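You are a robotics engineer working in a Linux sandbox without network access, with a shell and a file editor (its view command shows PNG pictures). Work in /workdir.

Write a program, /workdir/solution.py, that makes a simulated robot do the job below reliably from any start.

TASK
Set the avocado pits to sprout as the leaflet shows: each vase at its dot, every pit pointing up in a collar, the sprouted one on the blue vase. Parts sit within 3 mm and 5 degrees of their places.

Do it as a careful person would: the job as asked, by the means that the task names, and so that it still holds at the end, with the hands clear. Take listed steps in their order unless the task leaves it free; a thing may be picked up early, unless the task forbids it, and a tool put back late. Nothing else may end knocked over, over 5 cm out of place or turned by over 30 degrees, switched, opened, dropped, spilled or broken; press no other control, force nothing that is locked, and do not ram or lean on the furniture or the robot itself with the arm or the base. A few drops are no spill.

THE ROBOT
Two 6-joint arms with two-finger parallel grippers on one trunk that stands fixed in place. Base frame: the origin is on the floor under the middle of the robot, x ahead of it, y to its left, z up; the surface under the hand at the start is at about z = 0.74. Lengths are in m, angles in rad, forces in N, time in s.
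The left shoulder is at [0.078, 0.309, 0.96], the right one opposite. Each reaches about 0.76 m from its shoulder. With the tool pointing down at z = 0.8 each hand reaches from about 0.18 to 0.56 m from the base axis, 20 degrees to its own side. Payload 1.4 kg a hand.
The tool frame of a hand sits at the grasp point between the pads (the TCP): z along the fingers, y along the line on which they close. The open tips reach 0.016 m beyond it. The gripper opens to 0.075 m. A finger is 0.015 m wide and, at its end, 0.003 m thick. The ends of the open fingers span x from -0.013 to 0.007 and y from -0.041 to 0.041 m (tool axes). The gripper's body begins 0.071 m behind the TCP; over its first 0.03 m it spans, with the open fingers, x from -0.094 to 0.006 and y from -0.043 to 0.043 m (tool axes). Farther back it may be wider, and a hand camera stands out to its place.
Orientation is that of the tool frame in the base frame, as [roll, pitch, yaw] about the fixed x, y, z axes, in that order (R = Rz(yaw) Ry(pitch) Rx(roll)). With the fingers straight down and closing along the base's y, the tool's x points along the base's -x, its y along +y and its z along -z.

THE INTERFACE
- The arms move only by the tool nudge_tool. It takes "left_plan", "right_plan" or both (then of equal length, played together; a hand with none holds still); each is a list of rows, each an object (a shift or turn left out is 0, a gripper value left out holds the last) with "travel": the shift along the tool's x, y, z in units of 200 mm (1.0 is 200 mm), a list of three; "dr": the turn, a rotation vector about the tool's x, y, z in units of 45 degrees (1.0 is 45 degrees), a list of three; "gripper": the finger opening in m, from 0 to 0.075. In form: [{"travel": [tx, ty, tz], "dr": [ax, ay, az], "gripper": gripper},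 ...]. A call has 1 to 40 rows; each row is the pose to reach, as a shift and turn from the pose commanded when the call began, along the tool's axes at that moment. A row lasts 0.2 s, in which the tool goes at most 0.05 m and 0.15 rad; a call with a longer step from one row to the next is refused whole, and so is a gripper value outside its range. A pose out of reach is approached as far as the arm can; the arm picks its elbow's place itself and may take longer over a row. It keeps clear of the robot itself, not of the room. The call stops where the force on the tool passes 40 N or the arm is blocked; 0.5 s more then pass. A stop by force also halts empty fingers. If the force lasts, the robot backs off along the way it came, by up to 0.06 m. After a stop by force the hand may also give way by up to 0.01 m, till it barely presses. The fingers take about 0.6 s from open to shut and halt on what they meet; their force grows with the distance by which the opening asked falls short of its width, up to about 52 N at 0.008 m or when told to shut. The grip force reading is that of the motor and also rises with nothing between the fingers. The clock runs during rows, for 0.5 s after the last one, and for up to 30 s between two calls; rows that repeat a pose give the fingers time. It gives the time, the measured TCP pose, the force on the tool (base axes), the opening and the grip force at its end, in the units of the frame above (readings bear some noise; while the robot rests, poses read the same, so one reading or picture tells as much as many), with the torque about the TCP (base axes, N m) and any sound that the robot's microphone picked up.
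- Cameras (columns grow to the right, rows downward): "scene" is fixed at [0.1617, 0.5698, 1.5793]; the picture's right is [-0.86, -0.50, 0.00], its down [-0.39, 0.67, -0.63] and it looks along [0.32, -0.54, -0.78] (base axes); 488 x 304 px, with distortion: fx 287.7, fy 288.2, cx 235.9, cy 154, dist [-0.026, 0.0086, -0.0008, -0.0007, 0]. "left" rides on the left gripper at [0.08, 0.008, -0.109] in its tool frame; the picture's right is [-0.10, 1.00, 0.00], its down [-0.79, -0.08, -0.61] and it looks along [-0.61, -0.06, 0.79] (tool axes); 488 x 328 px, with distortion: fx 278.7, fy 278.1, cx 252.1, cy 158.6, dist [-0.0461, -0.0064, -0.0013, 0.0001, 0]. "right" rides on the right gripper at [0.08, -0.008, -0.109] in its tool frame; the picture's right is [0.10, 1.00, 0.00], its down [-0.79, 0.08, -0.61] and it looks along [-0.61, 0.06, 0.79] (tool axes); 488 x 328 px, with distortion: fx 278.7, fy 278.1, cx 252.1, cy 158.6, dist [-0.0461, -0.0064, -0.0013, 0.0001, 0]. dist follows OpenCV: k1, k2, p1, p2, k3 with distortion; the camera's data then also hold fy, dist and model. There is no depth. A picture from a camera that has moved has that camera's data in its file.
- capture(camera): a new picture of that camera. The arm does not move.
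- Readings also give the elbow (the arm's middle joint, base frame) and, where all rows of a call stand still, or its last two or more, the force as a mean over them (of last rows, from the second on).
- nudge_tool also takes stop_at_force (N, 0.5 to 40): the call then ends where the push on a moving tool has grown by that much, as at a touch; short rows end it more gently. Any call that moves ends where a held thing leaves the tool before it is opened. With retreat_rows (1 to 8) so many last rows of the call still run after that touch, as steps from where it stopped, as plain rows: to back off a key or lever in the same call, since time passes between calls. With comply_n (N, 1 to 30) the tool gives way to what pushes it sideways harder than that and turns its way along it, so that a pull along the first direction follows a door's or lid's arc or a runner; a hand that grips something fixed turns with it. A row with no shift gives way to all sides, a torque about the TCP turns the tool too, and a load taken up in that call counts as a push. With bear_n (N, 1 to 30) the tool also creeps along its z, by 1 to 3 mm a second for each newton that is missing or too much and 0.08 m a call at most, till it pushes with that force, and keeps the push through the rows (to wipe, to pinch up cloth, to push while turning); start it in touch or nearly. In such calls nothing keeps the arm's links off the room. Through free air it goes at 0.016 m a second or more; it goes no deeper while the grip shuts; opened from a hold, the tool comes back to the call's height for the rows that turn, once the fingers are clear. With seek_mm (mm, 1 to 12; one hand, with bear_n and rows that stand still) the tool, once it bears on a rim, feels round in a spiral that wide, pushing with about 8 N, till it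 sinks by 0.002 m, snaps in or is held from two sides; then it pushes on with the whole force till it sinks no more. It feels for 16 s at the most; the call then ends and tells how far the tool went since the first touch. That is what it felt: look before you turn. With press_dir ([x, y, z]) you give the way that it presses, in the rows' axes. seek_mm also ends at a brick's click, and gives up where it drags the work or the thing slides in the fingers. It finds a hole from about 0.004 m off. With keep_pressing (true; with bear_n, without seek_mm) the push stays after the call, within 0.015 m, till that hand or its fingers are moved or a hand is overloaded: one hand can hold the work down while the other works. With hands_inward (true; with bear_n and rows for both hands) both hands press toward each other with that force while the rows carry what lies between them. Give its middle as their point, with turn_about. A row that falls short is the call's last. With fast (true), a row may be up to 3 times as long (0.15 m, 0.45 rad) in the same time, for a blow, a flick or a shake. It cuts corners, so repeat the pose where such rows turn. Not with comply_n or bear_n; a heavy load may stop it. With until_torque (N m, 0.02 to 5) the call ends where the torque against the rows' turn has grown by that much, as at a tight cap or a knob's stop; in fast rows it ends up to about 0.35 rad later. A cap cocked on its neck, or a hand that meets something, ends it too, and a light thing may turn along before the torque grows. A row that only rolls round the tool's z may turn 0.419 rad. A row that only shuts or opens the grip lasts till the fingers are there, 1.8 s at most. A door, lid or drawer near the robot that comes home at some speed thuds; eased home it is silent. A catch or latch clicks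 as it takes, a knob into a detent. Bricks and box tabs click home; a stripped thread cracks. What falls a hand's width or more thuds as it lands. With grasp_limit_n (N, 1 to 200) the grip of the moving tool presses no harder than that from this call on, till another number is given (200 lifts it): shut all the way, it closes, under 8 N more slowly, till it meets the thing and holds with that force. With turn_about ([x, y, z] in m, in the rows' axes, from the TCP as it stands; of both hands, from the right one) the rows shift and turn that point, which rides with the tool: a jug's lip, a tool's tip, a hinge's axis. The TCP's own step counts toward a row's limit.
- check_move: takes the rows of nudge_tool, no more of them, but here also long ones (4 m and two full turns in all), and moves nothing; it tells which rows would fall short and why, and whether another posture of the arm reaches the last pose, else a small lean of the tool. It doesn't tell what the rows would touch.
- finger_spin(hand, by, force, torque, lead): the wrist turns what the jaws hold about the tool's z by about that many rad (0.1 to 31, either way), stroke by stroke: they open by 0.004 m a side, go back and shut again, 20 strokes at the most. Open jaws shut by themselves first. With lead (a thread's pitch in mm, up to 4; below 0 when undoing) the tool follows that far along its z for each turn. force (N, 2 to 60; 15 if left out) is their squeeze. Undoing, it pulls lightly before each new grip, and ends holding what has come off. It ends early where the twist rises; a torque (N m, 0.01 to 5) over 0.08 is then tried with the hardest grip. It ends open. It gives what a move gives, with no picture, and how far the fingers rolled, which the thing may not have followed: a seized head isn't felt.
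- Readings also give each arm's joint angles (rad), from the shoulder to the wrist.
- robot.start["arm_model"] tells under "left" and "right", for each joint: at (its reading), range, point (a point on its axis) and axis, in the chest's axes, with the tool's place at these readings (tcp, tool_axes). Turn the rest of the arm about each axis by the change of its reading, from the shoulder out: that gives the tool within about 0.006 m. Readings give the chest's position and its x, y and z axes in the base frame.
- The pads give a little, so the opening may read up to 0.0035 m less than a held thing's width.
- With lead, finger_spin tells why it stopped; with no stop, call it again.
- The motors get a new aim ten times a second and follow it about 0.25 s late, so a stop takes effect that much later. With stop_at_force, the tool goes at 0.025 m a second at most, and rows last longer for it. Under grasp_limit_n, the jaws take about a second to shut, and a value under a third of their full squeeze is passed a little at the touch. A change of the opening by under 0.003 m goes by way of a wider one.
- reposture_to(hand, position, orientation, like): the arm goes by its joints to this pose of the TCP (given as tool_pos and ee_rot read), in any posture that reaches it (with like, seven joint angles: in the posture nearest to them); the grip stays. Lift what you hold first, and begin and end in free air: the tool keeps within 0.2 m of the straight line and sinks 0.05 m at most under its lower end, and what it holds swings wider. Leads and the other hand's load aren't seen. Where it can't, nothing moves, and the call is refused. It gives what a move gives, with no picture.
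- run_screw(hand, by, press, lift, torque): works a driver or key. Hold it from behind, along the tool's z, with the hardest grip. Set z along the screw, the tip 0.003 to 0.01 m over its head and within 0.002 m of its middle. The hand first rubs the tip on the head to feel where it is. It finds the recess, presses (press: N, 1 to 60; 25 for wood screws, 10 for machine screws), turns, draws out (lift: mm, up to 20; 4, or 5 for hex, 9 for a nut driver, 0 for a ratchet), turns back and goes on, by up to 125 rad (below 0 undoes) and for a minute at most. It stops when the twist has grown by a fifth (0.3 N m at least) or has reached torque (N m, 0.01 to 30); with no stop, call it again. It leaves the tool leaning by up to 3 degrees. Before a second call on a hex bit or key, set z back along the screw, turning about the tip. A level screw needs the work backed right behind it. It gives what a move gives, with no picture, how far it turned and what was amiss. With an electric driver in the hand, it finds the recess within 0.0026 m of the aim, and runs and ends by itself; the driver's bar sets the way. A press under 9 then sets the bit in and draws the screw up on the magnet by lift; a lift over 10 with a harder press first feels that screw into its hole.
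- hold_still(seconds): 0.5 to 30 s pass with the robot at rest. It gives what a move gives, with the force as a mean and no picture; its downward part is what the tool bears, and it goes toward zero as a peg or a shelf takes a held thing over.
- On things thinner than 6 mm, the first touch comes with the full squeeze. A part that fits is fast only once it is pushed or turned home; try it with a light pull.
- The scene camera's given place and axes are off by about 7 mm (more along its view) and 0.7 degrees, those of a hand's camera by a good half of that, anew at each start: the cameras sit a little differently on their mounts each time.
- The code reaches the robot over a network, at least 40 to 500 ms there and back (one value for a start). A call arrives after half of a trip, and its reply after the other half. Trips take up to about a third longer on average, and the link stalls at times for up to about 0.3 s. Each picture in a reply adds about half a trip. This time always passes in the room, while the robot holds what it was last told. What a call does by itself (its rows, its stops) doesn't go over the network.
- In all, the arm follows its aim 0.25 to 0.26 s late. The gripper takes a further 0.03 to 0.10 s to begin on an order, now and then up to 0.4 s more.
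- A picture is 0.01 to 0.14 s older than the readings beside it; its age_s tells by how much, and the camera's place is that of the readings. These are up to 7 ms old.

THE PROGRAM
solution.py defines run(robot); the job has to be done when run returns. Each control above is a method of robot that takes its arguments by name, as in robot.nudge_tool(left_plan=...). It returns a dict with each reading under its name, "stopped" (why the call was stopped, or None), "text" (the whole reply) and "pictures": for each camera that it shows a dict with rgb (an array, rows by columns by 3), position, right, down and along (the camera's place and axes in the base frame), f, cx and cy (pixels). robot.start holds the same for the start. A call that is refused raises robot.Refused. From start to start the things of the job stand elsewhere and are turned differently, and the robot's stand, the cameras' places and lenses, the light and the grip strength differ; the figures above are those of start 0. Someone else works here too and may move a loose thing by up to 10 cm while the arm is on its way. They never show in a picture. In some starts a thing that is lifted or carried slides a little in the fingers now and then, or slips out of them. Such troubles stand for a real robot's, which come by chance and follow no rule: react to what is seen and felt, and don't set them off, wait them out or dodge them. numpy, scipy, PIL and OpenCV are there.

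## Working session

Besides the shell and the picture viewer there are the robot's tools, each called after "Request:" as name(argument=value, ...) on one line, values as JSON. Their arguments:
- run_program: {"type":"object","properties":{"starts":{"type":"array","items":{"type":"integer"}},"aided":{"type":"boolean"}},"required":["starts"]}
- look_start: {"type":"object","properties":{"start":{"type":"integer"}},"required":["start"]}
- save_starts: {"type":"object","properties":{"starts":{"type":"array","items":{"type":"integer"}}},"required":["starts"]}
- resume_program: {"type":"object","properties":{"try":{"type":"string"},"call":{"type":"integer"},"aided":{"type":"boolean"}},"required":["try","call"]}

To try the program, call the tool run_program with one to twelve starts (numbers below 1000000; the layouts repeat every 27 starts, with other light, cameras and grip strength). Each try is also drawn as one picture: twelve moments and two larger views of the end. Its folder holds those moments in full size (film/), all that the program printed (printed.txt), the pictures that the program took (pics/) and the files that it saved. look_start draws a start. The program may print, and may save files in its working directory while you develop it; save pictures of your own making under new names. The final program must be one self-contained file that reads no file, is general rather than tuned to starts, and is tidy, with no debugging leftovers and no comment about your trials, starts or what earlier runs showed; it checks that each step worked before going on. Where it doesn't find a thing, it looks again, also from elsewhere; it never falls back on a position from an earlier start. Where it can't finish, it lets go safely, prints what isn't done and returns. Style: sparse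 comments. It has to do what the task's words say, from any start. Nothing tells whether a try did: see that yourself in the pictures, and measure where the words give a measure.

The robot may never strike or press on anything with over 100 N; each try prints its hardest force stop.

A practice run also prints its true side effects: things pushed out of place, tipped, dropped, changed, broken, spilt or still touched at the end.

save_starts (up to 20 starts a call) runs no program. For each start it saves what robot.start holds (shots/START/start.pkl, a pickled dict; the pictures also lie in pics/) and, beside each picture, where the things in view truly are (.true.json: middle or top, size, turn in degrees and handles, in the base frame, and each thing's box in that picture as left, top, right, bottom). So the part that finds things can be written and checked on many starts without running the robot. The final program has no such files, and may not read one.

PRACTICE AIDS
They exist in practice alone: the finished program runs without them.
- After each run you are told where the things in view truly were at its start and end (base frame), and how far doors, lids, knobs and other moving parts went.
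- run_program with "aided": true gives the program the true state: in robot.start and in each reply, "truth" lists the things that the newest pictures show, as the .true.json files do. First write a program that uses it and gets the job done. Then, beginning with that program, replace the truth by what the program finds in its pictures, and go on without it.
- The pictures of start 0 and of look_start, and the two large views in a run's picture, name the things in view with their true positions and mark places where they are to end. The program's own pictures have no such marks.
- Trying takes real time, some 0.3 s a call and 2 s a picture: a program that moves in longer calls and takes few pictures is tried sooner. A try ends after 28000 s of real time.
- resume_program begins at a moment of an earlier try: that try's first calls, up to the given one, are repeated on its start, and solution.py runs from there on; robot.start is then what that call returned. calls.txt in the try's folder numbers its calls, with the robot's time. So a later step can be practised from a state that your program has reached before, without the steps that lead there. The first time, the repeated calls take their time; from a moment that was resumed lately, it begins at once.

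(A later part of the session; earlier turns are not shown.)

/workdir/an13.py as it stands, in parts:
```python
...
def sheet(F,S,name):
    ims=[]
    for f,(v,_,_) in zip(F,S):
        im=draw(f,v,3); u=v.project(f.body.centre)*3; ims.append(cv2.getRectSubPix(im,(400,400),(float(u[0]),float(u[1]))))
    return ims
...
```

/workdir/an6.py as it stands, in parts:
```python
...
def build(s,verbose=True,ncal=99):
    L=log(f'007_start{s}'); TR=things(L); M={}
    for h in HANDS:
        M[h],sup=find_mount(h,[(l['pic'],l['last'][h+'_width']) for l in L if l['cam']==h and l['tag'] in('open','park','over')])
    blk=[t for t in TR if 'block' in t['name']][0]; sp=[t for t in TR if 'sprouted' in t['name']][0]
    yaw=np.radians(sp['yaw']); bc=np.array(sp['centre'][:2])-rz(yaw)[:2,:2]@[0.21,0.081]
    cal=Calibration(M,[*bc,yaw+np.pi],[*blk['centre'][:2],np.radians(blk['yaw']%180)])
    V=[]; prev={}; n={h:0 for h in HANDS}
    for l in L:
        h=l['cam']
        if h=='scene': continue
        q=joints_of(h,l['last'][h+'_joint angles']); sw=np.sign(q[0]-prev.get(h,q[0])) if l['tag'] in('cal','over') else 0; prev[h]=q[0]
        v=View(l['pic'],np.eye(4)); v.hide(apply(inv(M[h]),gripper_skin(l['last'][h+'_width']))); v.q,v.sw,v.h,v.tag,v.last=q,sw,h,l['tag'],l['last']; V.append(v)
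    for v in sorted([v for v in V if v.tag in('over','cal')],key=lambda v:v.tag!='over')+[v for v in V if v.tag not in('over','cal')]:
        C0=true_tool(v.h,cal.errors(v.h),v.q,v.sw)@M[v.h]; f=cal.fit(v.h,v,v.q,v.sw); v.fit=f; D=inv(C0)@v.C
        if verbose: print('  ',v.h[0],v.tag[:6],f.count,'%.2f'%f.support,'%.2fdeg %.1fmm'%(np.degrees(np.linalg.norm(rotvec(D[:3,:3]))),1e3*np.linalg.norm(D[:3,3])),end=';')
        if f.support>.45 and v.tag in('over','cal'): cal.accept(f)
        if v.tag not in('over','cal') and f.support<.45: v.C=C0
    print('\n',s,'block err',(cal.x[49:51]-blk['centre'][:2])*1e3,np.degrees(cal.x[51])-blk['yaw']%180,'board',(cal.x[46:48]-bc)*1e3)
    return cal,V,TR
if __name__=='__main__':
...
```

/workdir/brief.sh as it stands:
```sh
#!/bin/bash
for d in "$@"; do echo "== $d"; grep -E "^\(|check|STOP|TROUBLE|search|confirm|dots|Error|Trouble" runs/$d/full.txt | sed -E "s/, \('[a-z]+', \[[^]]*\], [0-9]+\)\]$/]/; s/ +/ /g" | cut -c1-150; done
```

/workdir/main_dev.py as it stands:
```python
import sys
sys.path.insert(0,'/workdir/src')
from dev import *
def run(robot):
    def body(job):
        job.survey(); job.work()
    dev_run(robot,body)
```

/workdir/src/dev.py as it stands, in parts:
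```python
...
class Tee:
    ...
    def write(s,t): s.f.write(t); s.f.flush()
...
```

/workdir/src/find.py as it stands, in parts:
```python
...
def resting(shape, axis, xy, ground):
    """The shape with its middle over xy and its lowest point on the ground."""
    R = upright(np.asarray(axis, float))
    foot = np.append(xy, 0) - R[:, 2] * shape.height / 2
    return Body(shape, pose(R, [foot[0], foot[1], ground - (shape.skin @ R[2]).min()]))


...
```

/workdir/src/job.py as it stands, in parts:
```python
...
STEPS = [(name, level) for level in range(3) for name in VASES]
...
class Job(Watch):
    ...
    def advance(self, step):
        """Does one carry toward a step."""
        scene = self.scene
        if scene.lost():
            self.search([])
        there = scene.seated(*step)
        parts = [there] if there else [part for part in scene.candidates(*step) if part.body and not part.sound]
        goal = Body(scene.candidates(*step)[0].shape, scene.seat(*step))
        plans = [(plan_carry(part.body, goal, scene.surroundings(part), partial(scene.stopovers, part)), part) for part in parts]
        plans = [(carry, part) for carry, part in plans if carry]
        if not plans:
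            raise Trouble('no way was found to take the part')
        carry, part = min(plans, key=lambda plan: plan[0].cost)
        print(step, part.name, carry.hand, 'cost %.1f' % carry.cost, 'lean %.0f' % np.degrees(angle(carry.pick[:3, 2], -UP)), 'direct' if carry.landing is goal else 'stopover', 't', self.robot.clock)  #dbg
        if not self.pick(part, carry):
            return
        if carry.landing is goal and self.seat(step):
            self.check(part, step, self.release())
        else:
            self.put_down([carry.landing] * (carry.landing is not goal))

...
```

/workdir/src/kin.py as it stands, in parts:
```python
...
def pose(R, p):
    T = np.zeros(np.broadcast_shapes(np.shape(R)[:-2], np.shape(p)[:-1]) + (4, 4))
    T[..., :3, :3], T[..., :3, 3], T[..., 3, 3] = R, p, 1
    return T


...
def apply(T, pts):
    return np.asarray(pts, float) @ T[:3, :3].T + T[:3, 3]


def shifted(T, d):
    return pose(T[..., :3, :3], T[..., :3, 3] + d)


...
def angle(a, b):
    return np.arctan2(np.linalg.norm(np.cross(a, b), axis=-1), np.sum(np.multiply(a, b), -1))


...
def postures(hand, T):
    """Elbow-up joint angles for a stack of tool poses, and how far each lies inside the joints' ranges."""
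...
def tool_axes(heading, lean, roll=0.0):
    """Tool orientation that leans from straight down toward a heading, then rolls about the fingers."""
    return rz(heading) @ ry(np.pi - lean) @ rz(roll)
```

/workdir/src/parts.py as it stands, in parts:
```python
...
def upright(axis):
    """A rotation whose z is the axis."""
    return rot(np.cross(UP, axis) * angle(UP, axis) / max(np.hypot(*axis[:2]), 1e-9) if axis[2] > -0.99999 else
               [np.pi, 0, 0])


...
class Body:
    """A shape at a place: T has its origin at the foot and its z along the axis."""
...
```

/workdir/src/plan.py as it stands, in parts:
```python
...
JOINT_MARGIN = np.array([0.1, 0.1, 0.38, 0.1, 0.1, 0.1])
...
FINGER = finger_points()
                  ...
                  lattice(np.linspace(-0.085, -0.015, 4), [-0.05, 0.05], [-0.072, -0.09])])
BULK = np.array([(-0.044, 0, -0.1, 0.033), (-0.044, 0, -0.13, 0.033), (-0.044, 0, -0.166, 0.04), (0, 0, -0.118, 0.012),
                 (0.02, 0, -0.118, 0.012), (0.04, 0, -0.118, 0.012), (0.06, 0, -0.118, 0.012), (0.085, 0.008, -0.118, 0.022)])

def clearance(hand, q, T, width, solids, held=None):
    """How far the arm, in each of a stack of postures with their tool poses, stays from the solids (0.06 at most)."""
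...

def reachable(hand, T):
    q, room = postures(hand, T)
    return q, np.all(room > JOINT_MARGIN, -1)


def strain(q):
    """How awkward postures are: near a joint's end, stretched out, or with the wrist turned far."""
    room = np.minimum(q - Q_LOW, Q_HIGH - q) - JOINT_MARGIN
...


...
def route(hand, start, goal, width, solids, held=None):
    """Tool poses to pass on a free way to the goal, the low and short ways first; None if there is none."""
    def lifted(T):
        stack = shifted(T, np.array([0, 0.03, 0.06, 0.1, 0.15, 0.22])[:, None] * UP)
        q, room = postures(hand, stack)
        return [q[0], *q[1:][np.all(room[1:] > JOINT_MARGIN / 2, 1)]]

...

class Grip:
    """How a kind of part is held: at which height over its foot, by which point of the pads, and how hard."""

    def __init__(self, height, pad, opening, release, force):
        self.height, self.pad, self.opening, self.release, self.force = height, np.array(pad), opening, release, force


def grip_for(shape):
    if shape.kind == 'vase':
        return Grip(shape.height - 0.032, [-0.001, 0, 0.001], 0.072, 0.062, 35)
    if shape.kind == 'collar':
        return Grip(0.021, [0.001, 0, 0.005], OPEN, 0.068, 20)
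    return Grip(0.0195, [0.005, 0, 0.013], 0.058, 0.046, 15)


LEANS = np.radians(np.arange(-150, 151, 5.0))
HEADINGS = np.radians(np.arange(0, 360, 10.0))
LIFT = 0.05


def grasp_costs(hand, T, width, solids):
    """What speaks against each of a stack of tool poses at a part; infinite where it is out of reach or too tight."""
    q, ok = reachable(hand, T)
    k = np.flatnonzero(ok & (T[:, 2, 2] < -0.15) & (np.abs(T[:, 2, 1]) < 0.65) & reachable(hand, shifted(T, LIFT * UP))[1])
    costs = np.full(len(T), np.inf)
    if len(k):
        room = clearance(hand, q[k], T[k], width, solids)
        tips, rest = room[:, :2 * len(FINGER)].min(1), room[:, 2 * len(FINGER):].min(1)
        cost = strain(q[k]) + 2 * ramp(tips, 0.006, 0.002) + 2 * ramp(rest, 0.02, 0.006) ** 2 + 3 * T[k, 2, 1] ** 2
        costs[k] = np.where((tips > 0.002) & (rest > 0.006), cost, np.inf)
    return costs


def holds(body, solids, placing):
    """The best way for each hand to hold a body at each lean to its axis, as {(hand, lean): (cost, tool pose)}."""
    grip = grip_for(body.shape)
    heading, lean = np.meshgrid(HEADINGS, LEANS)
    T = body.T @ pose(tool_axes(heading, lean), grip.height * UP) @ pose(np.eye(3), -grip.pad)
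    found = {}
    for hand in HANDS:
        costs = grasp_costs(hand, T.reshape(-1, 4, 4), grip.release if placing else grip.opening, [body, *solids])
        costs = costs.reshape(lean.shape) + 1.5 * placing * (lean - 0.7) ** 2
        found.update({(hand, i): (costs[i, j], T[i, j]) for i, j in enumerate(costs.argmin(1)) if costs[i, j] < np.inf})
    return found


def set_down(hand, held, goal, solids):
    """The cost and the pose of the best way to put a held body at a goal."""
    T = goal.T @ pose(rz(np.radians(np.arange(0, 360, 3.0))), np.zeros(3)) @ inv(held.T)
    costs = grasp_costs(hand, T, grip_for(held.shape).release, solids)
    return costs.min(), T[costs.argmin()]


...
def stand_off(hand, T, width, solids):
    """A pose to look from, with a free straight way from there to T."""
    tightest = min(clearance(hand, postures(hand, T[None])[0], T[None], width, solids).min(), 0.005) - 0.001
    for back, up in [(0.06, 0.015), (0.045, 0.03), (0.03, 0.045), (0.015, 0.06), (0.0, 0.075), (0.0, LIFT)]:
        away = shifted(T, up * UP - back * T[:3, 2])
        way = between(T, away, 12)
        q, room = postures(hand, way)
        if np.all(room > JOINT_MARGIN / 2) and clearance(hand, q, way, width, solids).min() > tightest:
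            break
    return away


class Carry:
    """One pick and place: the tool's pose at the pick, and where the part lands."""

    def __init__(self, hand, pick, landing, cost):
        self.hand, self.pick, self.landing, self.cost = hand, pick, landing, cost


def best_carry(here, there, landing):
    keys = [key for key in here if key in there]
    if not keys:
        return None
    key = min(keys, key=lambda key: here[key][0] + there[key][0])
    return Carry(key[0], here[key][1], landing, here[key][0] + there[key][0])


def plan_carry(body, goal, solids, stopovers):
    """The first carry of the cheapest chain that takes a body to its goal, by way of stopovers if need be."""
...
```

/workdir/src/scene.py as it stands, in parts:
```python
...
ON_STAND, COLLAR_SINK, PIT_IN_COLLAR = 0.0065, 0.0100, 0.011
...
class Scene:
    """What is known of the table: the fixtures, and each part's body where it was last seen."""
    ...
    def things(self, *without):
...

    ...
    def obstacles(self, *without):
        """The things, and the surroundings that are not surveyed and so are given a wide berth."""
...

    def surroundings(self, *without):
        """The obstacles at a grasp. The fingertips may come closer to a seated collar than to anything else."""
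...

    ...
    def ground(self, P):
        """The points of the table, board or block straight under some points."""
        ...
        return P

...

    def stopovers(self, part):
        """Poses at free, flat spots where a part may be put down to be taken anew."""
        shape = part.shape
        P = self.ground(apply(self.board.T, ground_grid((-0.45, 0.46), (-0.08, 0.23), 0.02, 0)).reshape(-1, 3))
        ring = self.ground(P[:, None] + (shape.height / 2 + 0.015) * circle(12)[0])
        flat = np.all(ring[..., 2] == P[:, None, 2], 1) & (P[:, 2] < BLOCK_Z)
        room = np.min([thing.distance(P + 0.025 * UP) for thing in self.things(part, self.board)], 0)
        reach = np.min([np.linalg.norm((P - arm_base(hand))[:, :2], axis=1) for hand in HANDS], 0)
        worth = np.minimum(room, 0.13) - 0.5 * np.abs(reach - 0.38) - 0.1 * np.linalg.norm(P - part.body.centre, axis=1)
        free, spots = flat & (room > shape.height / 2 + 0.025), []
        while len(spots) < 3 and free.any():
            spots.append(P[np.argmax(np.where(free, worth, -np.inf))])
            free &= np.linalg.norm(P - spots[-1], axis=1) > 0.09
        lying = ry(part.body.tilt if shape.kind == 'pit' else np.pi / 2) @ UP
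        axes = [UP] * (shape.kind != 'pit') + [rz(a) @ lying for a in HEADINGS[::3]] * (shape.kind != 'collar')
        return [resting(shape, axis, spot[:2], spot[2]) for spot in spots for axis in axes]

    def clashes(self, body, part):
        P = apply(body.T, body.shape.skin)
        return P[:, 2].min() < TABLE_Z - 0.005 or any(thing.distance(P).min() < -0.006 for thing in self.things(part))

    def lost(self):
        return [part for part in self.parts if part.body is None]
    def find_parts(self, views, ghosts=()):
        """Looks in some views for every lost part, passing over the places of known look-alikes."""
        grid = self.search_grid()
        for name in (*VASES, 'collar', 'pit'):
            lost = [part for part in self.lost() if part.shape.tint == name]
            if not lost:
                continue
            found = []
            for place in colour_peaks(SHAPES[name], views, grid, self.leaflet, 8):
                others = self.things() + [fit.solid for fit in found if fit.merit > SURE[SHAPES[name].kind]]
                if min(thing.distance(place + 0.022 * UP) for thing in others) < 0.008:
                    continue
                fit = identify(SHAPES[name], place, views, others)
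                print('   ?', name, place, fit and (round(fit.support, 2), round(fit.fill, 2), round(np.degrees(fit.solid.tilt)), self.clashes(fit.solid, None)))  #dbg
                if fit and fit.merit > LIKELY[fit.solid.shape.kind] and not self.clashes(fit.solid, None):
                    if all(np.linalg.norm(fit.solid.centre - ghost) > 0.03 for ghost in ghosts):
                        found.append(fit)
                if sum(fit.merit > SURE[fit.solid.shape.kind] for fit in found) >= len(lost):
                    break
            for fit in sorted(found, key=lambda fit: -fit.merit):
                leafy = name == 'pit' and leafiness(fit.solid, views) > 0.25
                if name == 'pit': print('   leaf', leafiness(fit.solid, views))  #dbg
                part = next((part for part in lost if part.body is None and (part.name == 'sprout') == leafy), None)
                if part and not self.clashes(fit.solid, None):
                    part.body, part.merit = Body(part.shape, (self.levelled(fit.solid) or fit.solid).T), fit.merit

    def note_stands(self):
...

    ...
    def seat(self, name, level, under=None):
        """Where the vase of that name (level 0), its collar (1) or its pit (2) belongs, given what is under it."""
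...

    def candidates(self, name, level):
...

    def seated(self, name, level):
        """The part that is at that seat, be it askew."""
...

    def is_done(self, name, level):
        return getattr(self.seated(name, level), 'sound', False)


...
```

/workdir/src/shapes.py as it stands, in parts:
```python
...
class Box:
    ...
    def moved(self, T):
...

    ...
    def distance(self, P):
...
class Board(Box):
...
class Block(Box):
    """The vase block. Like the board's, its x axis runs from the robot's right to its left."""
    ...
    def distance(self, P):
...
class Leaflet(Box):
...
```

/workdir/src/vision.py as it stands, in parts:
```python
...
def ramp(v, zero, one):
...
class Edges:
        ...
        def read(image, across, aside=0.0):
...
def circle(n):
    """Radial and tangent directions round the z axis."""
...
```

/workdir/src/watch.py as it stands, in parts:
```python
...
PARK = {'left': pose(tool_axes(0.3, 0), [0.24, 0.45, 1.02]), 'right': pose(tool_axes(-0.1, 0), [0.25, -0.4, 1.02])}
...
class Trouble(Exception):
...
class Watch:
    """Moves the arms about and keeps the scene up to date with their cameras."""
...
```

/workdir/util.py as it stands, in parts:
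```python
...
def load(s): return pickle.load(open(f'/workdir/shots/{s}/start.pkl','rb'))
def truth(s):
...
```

```bash
cd /workdir; cp main_dev.py solution.py; export OMP_NUM_THREADS=1 OPENBLAS_NUM_THREADS=1
python - <<'E'
def sub(f,a,b):
    s=open('/workdir/src/'+f).read(); assert a in s,(f,a); open('/workdir/src/'+f,'w').write(s.replace(a,b))
sub('plan.py',"(0.085, 0.008, -0.118, 0.022)","(0.085, 0.008, -0.118, 0.016)")
sub('plan.py',"""(0, 0, -0.118, 0.012),
                 (0.02, 0, -0.118, 0.012), (0.04, 0, -0.118, 0.012), (0.06, 0, -0.118, 0.012),""","""(0, 0, -0.118, 0.012),
                 (0.02, 0, -0.118, 0.012), (0.04, 0, -0.118, 0.012), (0.06, 0.004, -0.118, 0.012),""")
s=open('/workdir/src/plan.py').read()
i=s.index('class Grip:'); j=s.index('def set_down')
s=s[:i]+'''class Grip:
    """How a kind of part is held: at which heights over its foot (the best first), by which point of the pads, how hard."""

    def __init__(self, heights, pad, opening, release, force):
        self.heights, self.pad, self.opening, self.release, self.force = heights, np.array(pad), opening, release, force


def grip_for(shape):
    if shape.kind == 'vase':
        return Grip([shape.height - 0.032, 0.016], [0.001, 0, 0.004], 0.07, 0.06, 35)
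    if shape.kind == 'collar':
        return Grip([0.021], [0.003, 0, 0.009], 0.072, 0.066, 20)
    return Grip([0.0195], [0.005, 0, 0.013], 0.056, 0.046, 15)


LEANS = np.radians(np.arange(-150, 151, 5.0))
HEADINGS = np.radians(np.arange(0, 360, 10.0))
LIFT = 0.045


def grasp_costs(hand, T, width, solids):
    """What speaks against each of a stack of tool poses at a part; infinite where it is out of reach or too tight."""
    q, ok = reachable(hand, T)
    ok &= (T[:, 2, 2] < -0.15) & (np.abs(T[:, 2, 1]) < 0.8) & reachable(hand, shifted(T, LIFT * UP), 0.6)[1]
    k, costs = np.flatnonzero(ok), np.full(len(T), np.inf)
    if len(k):
        room = clearance(hand, q[k], T[k], width, solids)
        tips, rest = room[:, :2 * len(FINGER)].min(1), room[:, 2 * len(FINGER):].min(1)
        cost = strain(q[k]) + 2 * ramp(tips, 0.006, 0.002) + 3 * ramp(rest, 0.022, 0.006) ** 2 + 3 * T[k, 2, 1] ** 2
        costs[k] = np.where((tips > 0.002) & (rest > 0.006), cost, np.inf)
    return costs


def holds(body, solids, placing):
    """The best way for each hand to hold a body at each height and lean, as {(hand, height, lean): (cost, tool pose)}."""
    grip, found = grip_for(body.shape), {}
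    heading, lean = np.meshgrid(HEADINGS, LEANS)
    for rank, height in enumerate(grip.heights):
        T = body.T @ pose(tool_axes(heading, lean), height * UP) @ pose(np.eye(3), -grip.pad)
        for hand in HANDS:
            costs = grasp_costs(hand, T.reshape(-1, 4, 4), grip.release if placing else grip.opening, [body, *solids])
            costs = costs.reshape(lean.shape) + 1.5 * placing * (lean - 0.7) ** 2 + rank * (1 + 3 * (body.tilt < 0.5))
            found.update({(hand, height, i): (costs[i, j], T[i, j]) for i, j in enumerate(costs.argmin(1))
                          if costs[i, j] < np.inf})
    return found


'''+s[j:]
s=s.replace('''def reachable(hand, T):
    q, room = postures(hand, T)
    return q, np.all(room > JOINT_MARGIN, -1)''','''def reachable(hand, T, share=1.0):
    q, room = postures(hand, T)
    return q, np.all(room > share * JOINT_MARGIN, -1)''')
s=s.replace('''        q, room = postures(hand, stack)
        return [q[0], *q[1:][np.all(room[1:] > JOINT_MARGIN / 2, 1)]]''','''        q, ok = reachable(hand, stack, 0.5)
        return [q[0], *q[1:][ok[1:]]]''')
s=s.replace('''        q, room = postures(hand, way)
        if np.all(room > JOINT_MARGIN / 2) and clearance''','''        q, ok = reachable(hand, way, 0.5)
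        if ok.all() and clearance''')
s=s.replace('''    def __init__(self, hand, pick, landing, cost):
        self.hand, self.pick, self.landing, self.cost = hand, pick, landing, cost''','''    def __init__(self, hand, height, pick, landing, cost):
        self.hand, self.height, self.pick, self.landing, self.cost = hand, height, pick, landing, cost''')
s=s.replace("return Carry(key[0], here","return Carry(*key[:2], here")
s=s.replace('"""One pick and place: the tool\'s pose at the pick, and where the part lands."""','"""One pick and place: the height at which the part is held, the tool\'s pose at the pick, and where the part lands."""')
s+='''

def plan_removal(body, solids, stopovers):
    here = holds(body, solids, False)
    carries = [best_carry(here, holds(stop, solids, False), stop) for stop in stopovers] if here else []
    return min(filter(None, carries), key=lambda carry: carry.cost, default=None)
'''
open('/workdir/src/plan.py','w').write(s)
sub('scene.py',"""    def is_done(""",'''    def next_carry(self, name, level):
        """The part to take next and its carry: toward that seat, or else out of the way of what belongs there."""
        there, goal = self.seated(name, level), Body(self.candidates(name, level)[0].shape, self.seat(name, level))
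        parts = [there] if there else [part for part in self.candidates(name, level) if part.body and not part.sound]

        def toward_seat(*without):
            plans = [(part, plan_carry(part.body, goal, self.surroundings(part, *without), partial(self.stopovers, part)))
                     for part in parts if not self.clashes(goal, part, *without)]
            return min([plan for plan in plans if plan[1]], key=lambda plan: plan[1].cost, default=None)

        def nearness(other):
            return min(np.linalg.norm(other.body.centre - body.centre) for body in [goal, *[part.body for part in parts]])

        plan = toward_seat()
        if plan or not parts:
            return plan
        near = sorted([part for part in self.parts if part.body and not part.sound and part not in parts], key=nearness)[:3]
        for group in [[other] for other in near] + [near]:
            for other in group if toward_seat(*group) else []:
                carry = plan_removal(other.body, self.surroundings(other), self.stopovers(other, clear_of=other.body.centre))
                if carry:
                    return other, carry
        return None

    def is_done(''')
sub('scene.py',"""    def stopovers(self, part):""","""    def stopovers(self, part, clear_of=None):""")
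sub('scene.py',"""        while len(spots) < 3""","""        if clear_of is not None:
            free &= np.linalg.norm(P - clear_of, axis=1) > 0.12
        while len(spots) < 3""")
sub('scene.py',"""    def clashes(self, body, part):""","""    def clashes(self, body, *without):""")
sub('scene.py',"for thing in self.things(part))\n\n    def lost","for thing in self.things(*without))\n\n    def lost")
s=open('/workdir/src/scene.py').read().replace("self.clashes(fit.solid, None)","self.clashes(fit.solid)"); open('/workdir/src/scene.py','w').write(s)
s=open('/workdir/src/job.py').read()
i=s.index("        there = scene.seated(*step)"); j=s.index("        print(step, part.name")
s=s[:i]+'''        plan = scene.next_carry(*step)
        if plan is None:
            raise Trouble('no way was found to take the part')
        part, carry = plan
        direct = np.allclose(carry.landing.T, scene.seat(*step))
'''+s[j:]
s=s.replace("'direct' if carry.landing is goal else 'stopover'","'direct' if direct else 'stopover'").replace("if carry.landing is goal and self.seat","if direct and self.seat").replace("[carry.landing] * (carry.landing is not goal)","[] if direct else [carry.landing]").replace("grip.height","carry.height").replace("print(step, part.name","print('\\n', step, part.name")
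open('/workdir/src/job.py','w').write(s)
E
sed -i 's/"^\\(|check/"^ ?\\(|check/' brief.sh
cat > t8.py <<'E'
from util import *
from job import *
import time
MOUTH={(0,'blue'):90,(6,'blue'):90,(7,'blue'):90,(8,'blue'):90,(3,'orange'):90,(19,'orange'):90,(3,'blue'):0,(15,'blue'):0,(24,'blue'):0,(26,'blue'):0,(20,'green'):180,(25,'green'):180,(16,'blue'):0}
def build(s):
    T=truth(s); get=lambda w:[t for t in T if w in t['name']]
    b=get('board')[0]; sc=Scene(Board.at([*b['centre'][:2],np.radians(b['turn']%180)]))
    k=get('block')[0]; sc.block=Block.at([*k['centre'][:2],np.radians(k['turn']%180)]); sc.order=1 if k['turn']<0 else -1
    x,y,_=apply(sc.board.T,[.0,-.18,0]); sc.leaflet=Leaflet.at([x,y,np.pi/2])
    pools={n:get(w) for n,w in dict(orange='orange',green='green',blue='blue',collar='collar',pit='plain',sprout='sprouted').items()}
    for p in sc.parts:
        t=pools[p.name].pop(); ax=rz(np.radians(MOUTH.get((s,p.name),180)))@ry(np.radians(t['tilt']*(t['tilt']>2)))@UP
        p.body=Body(p.shape,pose(upright(ax),np.array(t['centre'])-ax*(.0425 if p.name=='sprout' else p.shape.height/2)))
    sc.note_stands(); return sc
def displace(sc,p,rng):
    for _ in range(100):
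        a=rng.uniform(0,6.28); d=rng.uniform(.04,.1); c=p.body.centre+d*np.array([np.cos(a),np.sin(a),0]); g=sc.ground(c)
        if g[2]>BOARD_Z or sc.ground(c+.03*circle(8)[0])[:,2].ptp()>0 if hasattr(np.ndarray,'ptp') and 0 else (g[2]>BOARD_Z or np.ptp(sc.ground(c+.024*circle(8)[0])[:,2])>0): continue
        b=resting(p.shape,p.body.axis if p.shape.kind=='vase' else UP,c[:2],g[2]); P=apply(b.T,b.shape.skin)
        if min(t.distance(P).min() for t in sc.things(p,sc.board))>.005: p.body=b; return
def simulate(s,rng=None):
    sc=build(s); out=[]; w=Watch.__new__(Watch); w.scene=sc
    if rng:
        for p in sc.parts[:6]:
            if rng.random()<.4: displace(sc,p,rng)
    for step in STEPS:
        for n in range(6):
            plan=sc.next_carry(*step)
            if not plan: return out+['FAIL%s'%(step,),str([p.body.centre for p in sc.candidates(*step)])],sc
            p,c=plan; direct=np.allclose(c.landing.T,sc.seat(*step)); held=p.body.moved(inv(c.pick)); g=grip_for(p.shape)
            away=stand_off(c.hand,c.pick,g.opening,sc.surroundings()); r1=route(c.hand,PARK[c.hand],away,g.opening,w.obstacles(c.hand))
            p.body=None; cost,T=set_down(c.hand,held,c.landing,sc.surroundings()); r2=route(c.hand,shifted(c.pick,LIFT*UP),shifted(T,.03*UP),.05,w.obstacles(c.hand),held)
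            p.body=c.landing; p.sound=direct
            if not direct or c.cost>4 or not r1 or not r2 or cost==np.inf: out.append('%s%d:%s%s%s %.1f%s'%(step[0][0],step[1],p.name[0],c.hand[0].upper(),'' if direct else '>%d'%np.degrees(c.landing.tilt),c.cost,'' if r1 and r2 and cost<np.inf else ' NOROUTE%d%d'%(bool(r1),bool(r2))))
            if direct: break
        else: return out+['LOOP'],sc
    return out,sc
if __name__=='__main__':
    seed=int(sys.argv[1])
    for s in (map(int,sys.argv[2:]) if sys.argv[2:] else range(27)):
        t=time.time(); print(s,' | '.join(simulate(s,np.random.default_rng(seed*100+s) if seed else None)[0]),'%.0fs'%(time.time()-t),flush=True)
E
python -c "
from util import *
print(truth(0)[0])"; python t8.py 0
```

```text
{'name': 'stone vase block', 'centre': [0.664, -0.008, 0.767], 'size': [0.29, 0.084, 0.03], 'yaw': 84.0, 'tilt': 0, 'foot_top_z': [0.752, 0.782], 'box': [163, 113, 230, 172]}Traceback (most recent call last):
  File "/workdir/t8.py", line 41, in <module>
    t=time.time(); print(s,' | '.join(simulate(s,np.random.default_rng(seed*100+s) if seed else None)[0]),'%.0fs'%(time.time()-t),flush=True)
                                      ~~~~~~~~^^^^^^^^^^^^^^^^^^^^^^^^^^^^^^^^^^^^^^^^^^^^^^^^^^^^^^^
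  File "/workdir/t8.py", line 22, in simulate
    sc=build(s); out=[]; w=Watch.__new__(Watch); w.scene=sc
  File "/workdir/t8.py", line 7, in build
    b=get('board')[0]; sc=Scene(Board.at([*b['centre'][:2],np.radians(b['turn']%180)]))
                                                                      ~^^^^^^^^
KeyError: 'turn'
```

```bash
cd /workdir; export OMP_NUM_THREADS=1 OPENBLAS_NUM_THREADS=1; sed -i "s/\['turn'\]/['yaw']/g" t8.py; python t8.py 0
```

```text
0 b0:bL>90 1.0 | b2:sR>0 0.9 6s
1  3s
2 b2:sL 4.7 2s
3 b0:bL>90 2.7 5sTraceback (most recent call last):
  File "/workdir/t8.py", line 41, in <module>
    t=time.time(); print(s,' | '.join(simulate(s,np.random.default_rng(seed*100+s) if seed else None)[0]),'%.0fs'%(time.time()-t),flush=True)
                                      ~~~~~~~~^^^^^^^^^^^^^^^^^^^^^^^^^^^^^^^^^^^^^^^^^^^^^^^^^^^^^^^
  File "/workdir/t8.py", line 22, in simulate
    sc=build(s); out=[]; w=Watch.__new__(Watch); w.scene=sc
  File "/workdir/t8.py", line 7, in build
    b=get('board')[0]; sc=Scene(Board.at([*b['centre'][:2],np.radians(b['yaw']%180)]))
      ~~~~~~~~~~~~^^^
IndexError: list index out of range
```

```bash
cd /workdir; export OMP_NUM_THREADS=1 OPENBLAS_NUM_THREADS=1; python - <<'E'
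def sub(f,a,b):
    s=open('/workdir/'+f).read(); assert a in s,(f,a); open('/workdir/'+f,'w').write(s.replace(a,b))
sub('t8.py',"b=get('board')[0];","b=(get('board') or [dict(centre=np.array(get('sprouted')[0]['centre'])-[.081,-.21,0],yaw=-90)])[0];")
sub('src/scene.py',"""        lying = ry(part.body.tilt if shape.kind == 'pit' else np.pi / 2) @ UP
        axes = [UP] * (shape.kind != 'pit') + [rz(a) @ lying for a in HEADINGS[::3]] * (shape.kind != 'collar')
        return [resting(shape, axis, spot[:2], spot[2]) for spot in spots for axis in axes]
""","""        axes = [rz(a) @ ry(np.pi / 2) @ UP for a in HEADINGS[::3]]
        axes = {'vase': [UP, *axes], 'collar': [UP], 'pit': axes * int(part.body.tilt > 0.7)}[shape.kind]
        stands = [Body(shape, shifted(stand.T, ON_STAND * UP)) for stand in self.stands if shape.kind == 'pit']
        return ([body for body in stands if not self.clashes(body, part)] +
                [resting(shape, axis, spot[:2], spot[2]) for spot in spots for axis in axes])
""")
E
python t8.py 0
```

```text
0 b0:bL>90 1.0 | b2:sR>0 0.2 5s
1  3s
2 b2:sL 4.7 2s
3 b0:bL>90 2.7 6s
4  2s
5 b1:cR 4.1 2s
6 b0:bL>89 1.4 5s
7 FAIL('blue', 0) | [array([0.65, 0.41, 0.76])] 1s
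8 b0:bL>89 4.0 4s
9  3s
10  2s
11  3s
12  2s
13 o0:oL 4.5 2s
14  2s
15 FAIL('blue', 0) | [array([0.76, 0.28, 0.76])] 1s
16 b0:bL>90 0.2 5s
17  3s
18  3s
19 o0:oL>89 0.7 4s
20 g0:gL>90 0.2 5s
21  3s
22 b2:sL 4.9 2s
23  3s
24 FAIL('blue', 0) | [array([0.77, 0.23, 0.76])] 1s
25 g0:gL>89 0.3 5s
26 b0:bL>90 2.5 5s
```

```bash
cd /workdir; export OMP_NUM_THREADS=1 OPENBLAS_NUM_THREADS=1; cat > t7.py <<'E'
from t8 import *
def scene_of(d):
    sc=pickle.load(open(f'runs/{d}/scene.pkl','rb'))
    for p in sc.parts:
        p.shape=SHAPES[p.name]
        if p.body: p.body=Body(p.shape,p.body.T)
    return sc
def why(body,solids,placing=False):
  grip=grip_for(body.shape); heading,lean=np.meshgrid(HEADINGS,LEANS)
  for height in grip.heights:
    T=(body.T@pose(tool_axes(heading,lean),height*UP)@pose(np.eye(3),-grip.pad)).reshape(-1,4,4)
    for hand in HANDS:
        q,ok=reachable(hand,T); ok2=ok&(T[:,2,2]<-.15)&(abs(T[:,2,1])<.8); ok3=ok2&reachable(hand,shifted(T,LIFT*UP),.6)[1]
        if ok.any(): print(height,hand,ok.sum(),ok2.sum(),ok3.sum())
        k=np.flatnonzero(ok3)
        if len(k):
            room=clearance(hand,q[k],T[k],grip.release if placing else grip.opening,[body,*solids]); tips,rest=room[:,:2*len(FINGER)].min(1),room[:,2*len(FINGER):].min(1)
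            for j in np.argsort(-np.minimum(tips+.004,rest))[:3]: print('   ',np.degrees([heading.ravel()[k[j]],lean.ravel()[k[j]],angle(T[k[j],:3,2],-UP)]),'tips %.1f rest %.1f'%(tips[j]*1e3,rest[j]*1e3),room[j].argmin()-2*len(FINGER)-len(PALM),q[k[j]])
if __name__=='__main__':
    for s in (7,15,24,8):
        sc=build(s); p=sc.parts[2]; print(s,p.body.centre,p.body.axis,sc.board.centre); why(p.body,sc.surroundings(p))
E
python t7.py; python - <<'E'
import cv2,numpy as np
ims=[cv2.resize(cv2.imread(f'/workdir/shots/{s}/pics/000_scene.png'),None,fx=2,fy=2,interpolation=cv2.INTER_CUBIC) for s in (7,15,24,8)]
cv2.imwrite('/workdir/v/sheet.png',np.vstack([np.hstack(ims[:2]),np.hstack(ims[2:])]))
E
```

```text
7 [0.65 0.41 0.76] [0. 1. 0.] [0.53 0.   0.75]
0.07740000000000001 left 287 128 128
    [ 250.   -110.     27.99] tips -1.2 rest 11.9 -164 [ 0.06  1.25  0.86  0.66 -0.33  1.63]
    [250. -90.  20.] tips -1.3 rest 35.5 -164 [0.16 1.2  0.86 0.74 0.06 1.72]
    [ 250.   -105.     24.81] tips -1.4 rest 17.9 -164 [ 0.08  1.23  0.88  0.67 -0.23  1.65]
0.016 left 308 142 142
    [ 250.   -110.     27.99] tips -1.2 rest 11.9 -164 [-0.06  1.27  0.82  0.72 -0.37  1.51]
    [250. -90.  20.] tips -1.3 rest 35.5 -164 [0.05 1.16 0.94 0.69 0.02 1.62]
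    [70. 90. 20.] tips -1.3 rest 35.5 -234 [ 0.21  1.24  0.78  0.78  0.07 -1.37]
15 [0.76 0.28 0.76] [1. 0. 0.] [0.53 0.05 0.75]
0.07740000000000001 left 10 0 0
0.016 left 101 42 42
    [ 20.   135.    48.36] tips -1.8 rest 16.2 -148 [-0.13  1.36  0.68  0.31 -0.33  0.16]
    [ 10.   135.    45.86] tips -2.0 rest 23.1 -149 [-0.08  1.32  0.72  0.31 -0.18  0.07]
    [  0. 135.  45.] tips -2.0 rest 22.9 -158 [-0.03  1.31  0.75  0.3  -0.02 -0.02]
24 [0.77 0.23 0.76] [1. 0. 0.] [0.53 0.   0.75]
0.07740000000000001 left 4 0 0
0.016 left 94 36 36
    [330.   135.    52.24] tips -6.6 rest -6.0 -233 [ 0.02  1.37  0.71  0.21  0.38 -0.37]
    [320.  135.   57.2] tips -10.7 rest -3.0 -233 [ 0.06  1.41  0.71  0.12  0.52 -0.5 ]
    [340.   135.    48.36] tips -2.7 rest -8.3 7 [-0.02  1.36  0.68  0.28  0.23 -0.27]
8 [0.62 0.52 0.76] [0. 1. 0.] [0.53 0.1  0.75]
0.07740000000000001 left 255 113 113
    [ 80.   140.    50.73] tips 4.5 rest 8.5 -233 [ 0.26  1.32  0.7   0.67 -0.79 -1.2 ]
    [ 80.   135.    45.86] tips 4.2 rest 14.5 -233 [ 0.28  1.34  0.62  0.75 -0.7  -1.2 ]
    [ 250.   -110.     27.99] tips -0.2 rest 12.0 -164 [ 0.27  1.19  0.99  0.54 -0.24  1.84]
0.016 left 280 138 138
    [ 260.   -115.     26.81] tips 5.9 rest 11.9 -164 [ 0.13  1.35  0.66  0.9  -0.41  1.71]
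    [ 260.   -110.     22.27] tips 5.6 rest 22.2 -164 [ 0.15  1.34  0.64  0.94 -0.32  1.73]
    [ 80.   140.    50.73] tips 4.5 rest 8.5 -233 [ 0.15  1.28  0.78  0.74 -0.83 -1.35]
```

View /workdir/v/sheet.png

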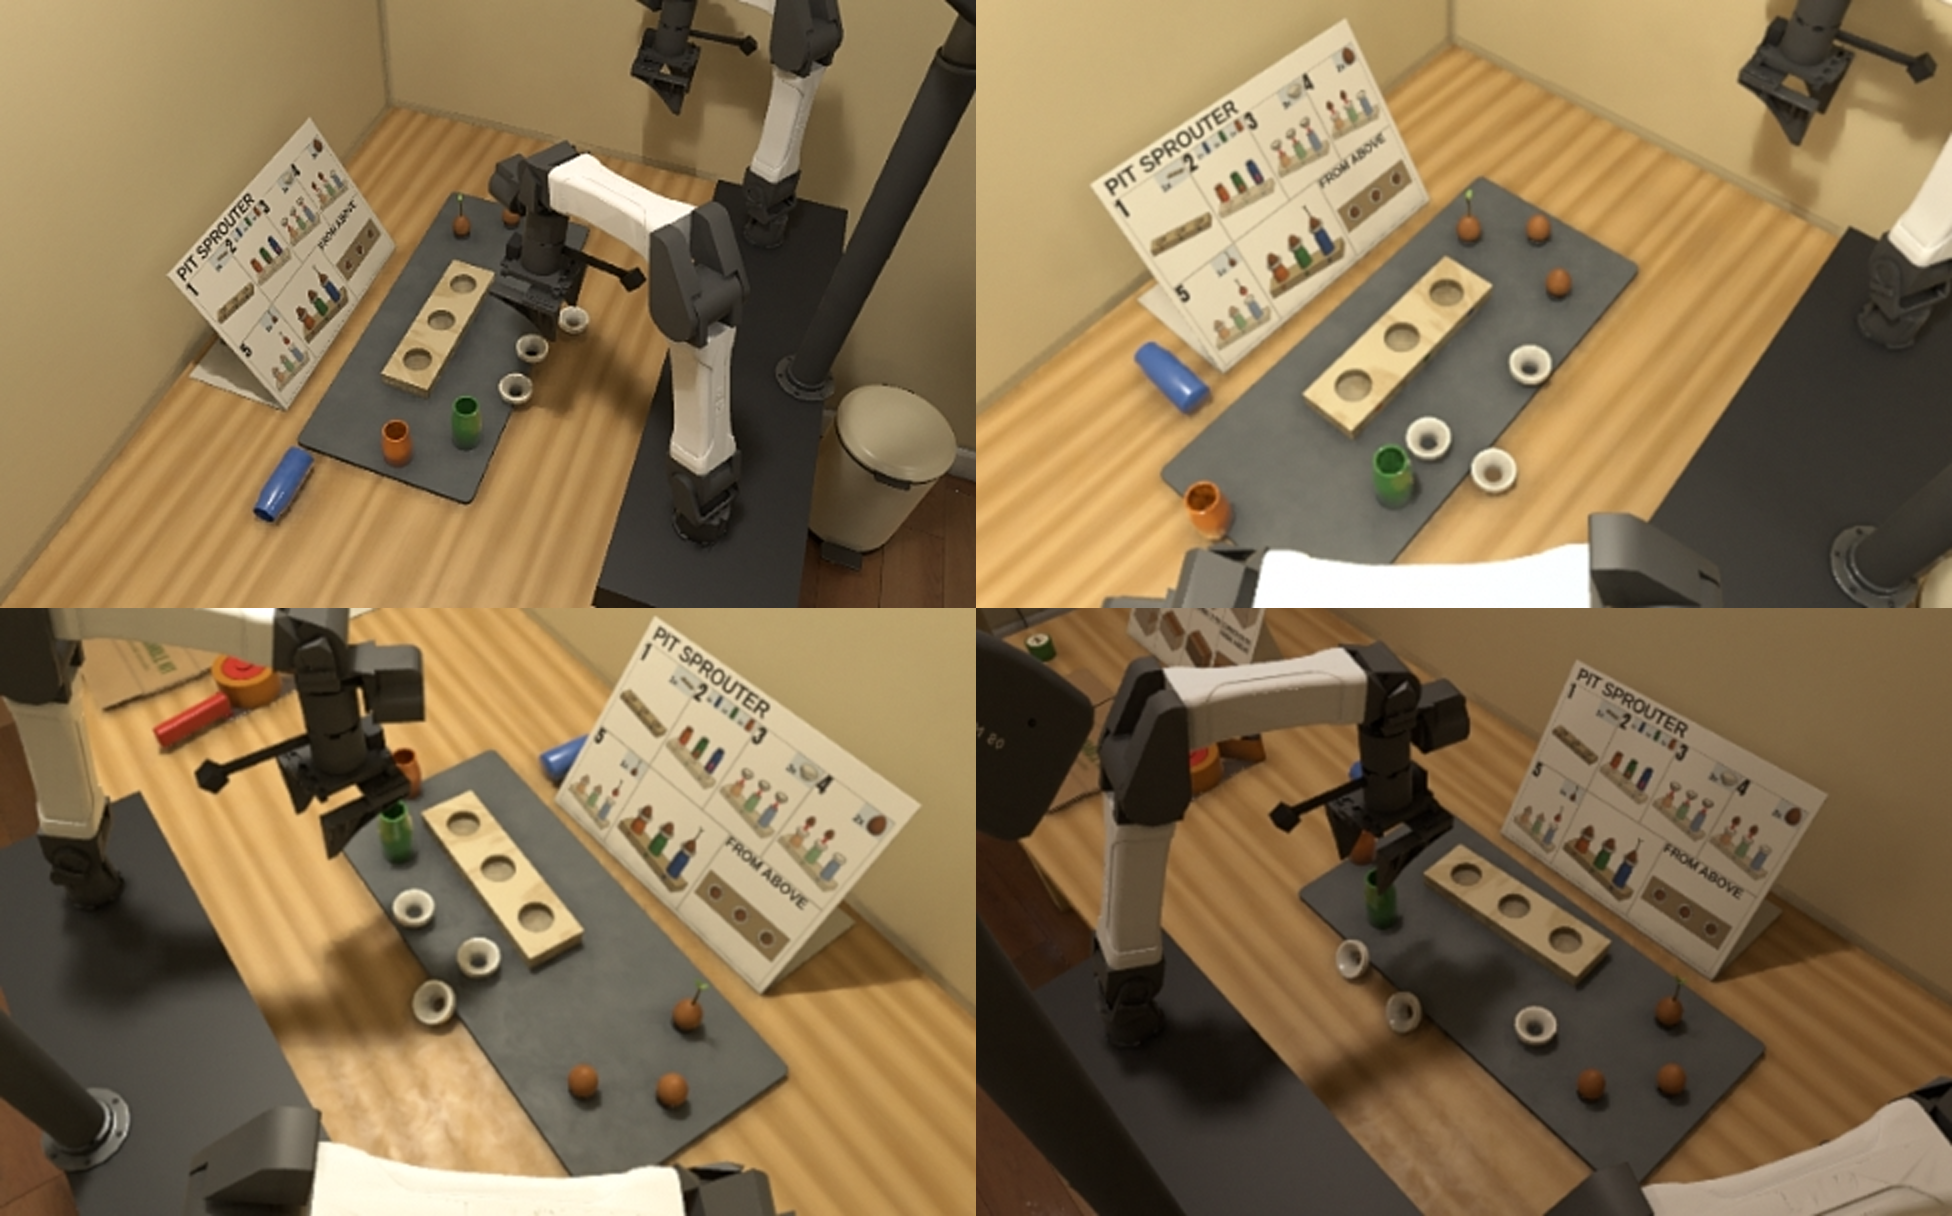

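```bash
cd /workdir; ls; wc -l src/*.py; cat main_dev.py; cat brief.sh
```

```text
an1.pkl
an1.py
an10.py
an11.py
an12.py
an13.py
an14.py
an15.py
an16.py
an2.pkl
an2.py
an20.py
an21.py
an3.py
an4.py
an5.py
an6.py
an7.py
an8.py
an9.py
brief.sh
exp1.py
main_dev.py
pics
runs
sheet.py
shots
solution.py
src
start0
t1.py
t2.py
t3.py
t4.py
t5.py
t6.py
t7.py
t8.py
truths.txt
util.py
v
  118 src/arm.py
   31 src/bot0.py
  111 src/calib.py
   43 src/dev.py
   33 src/exp.py
  148 src/find.py
  200 src/job.py
  125 src/kin.py
  143 src/parts.py
  215 src/plan.py
  215 src/scene.py
  171 src/shapes.py
  250 src/vision.py
  178 src/watch.py
 1981 total
import sys
sys.path.insert(0,'/workdir/src')
from dev import *
def run(robot):
    def body(job):
        job.survey(); job.work()
    dev_run(robot,body)
#!/bin/bash
for d in "$@"; do echo "== $d"; grep -E "^ ?\(|check|STOP|TROUBLE|search|confirm|dots|Error|Trouble" runs/$d/full.txt | sed -E "s/, \('[a-z]+', \[[^]]*\], [0-9]+\)\]$/]/; s/ +/ /g" | cut -c1-150; done
```

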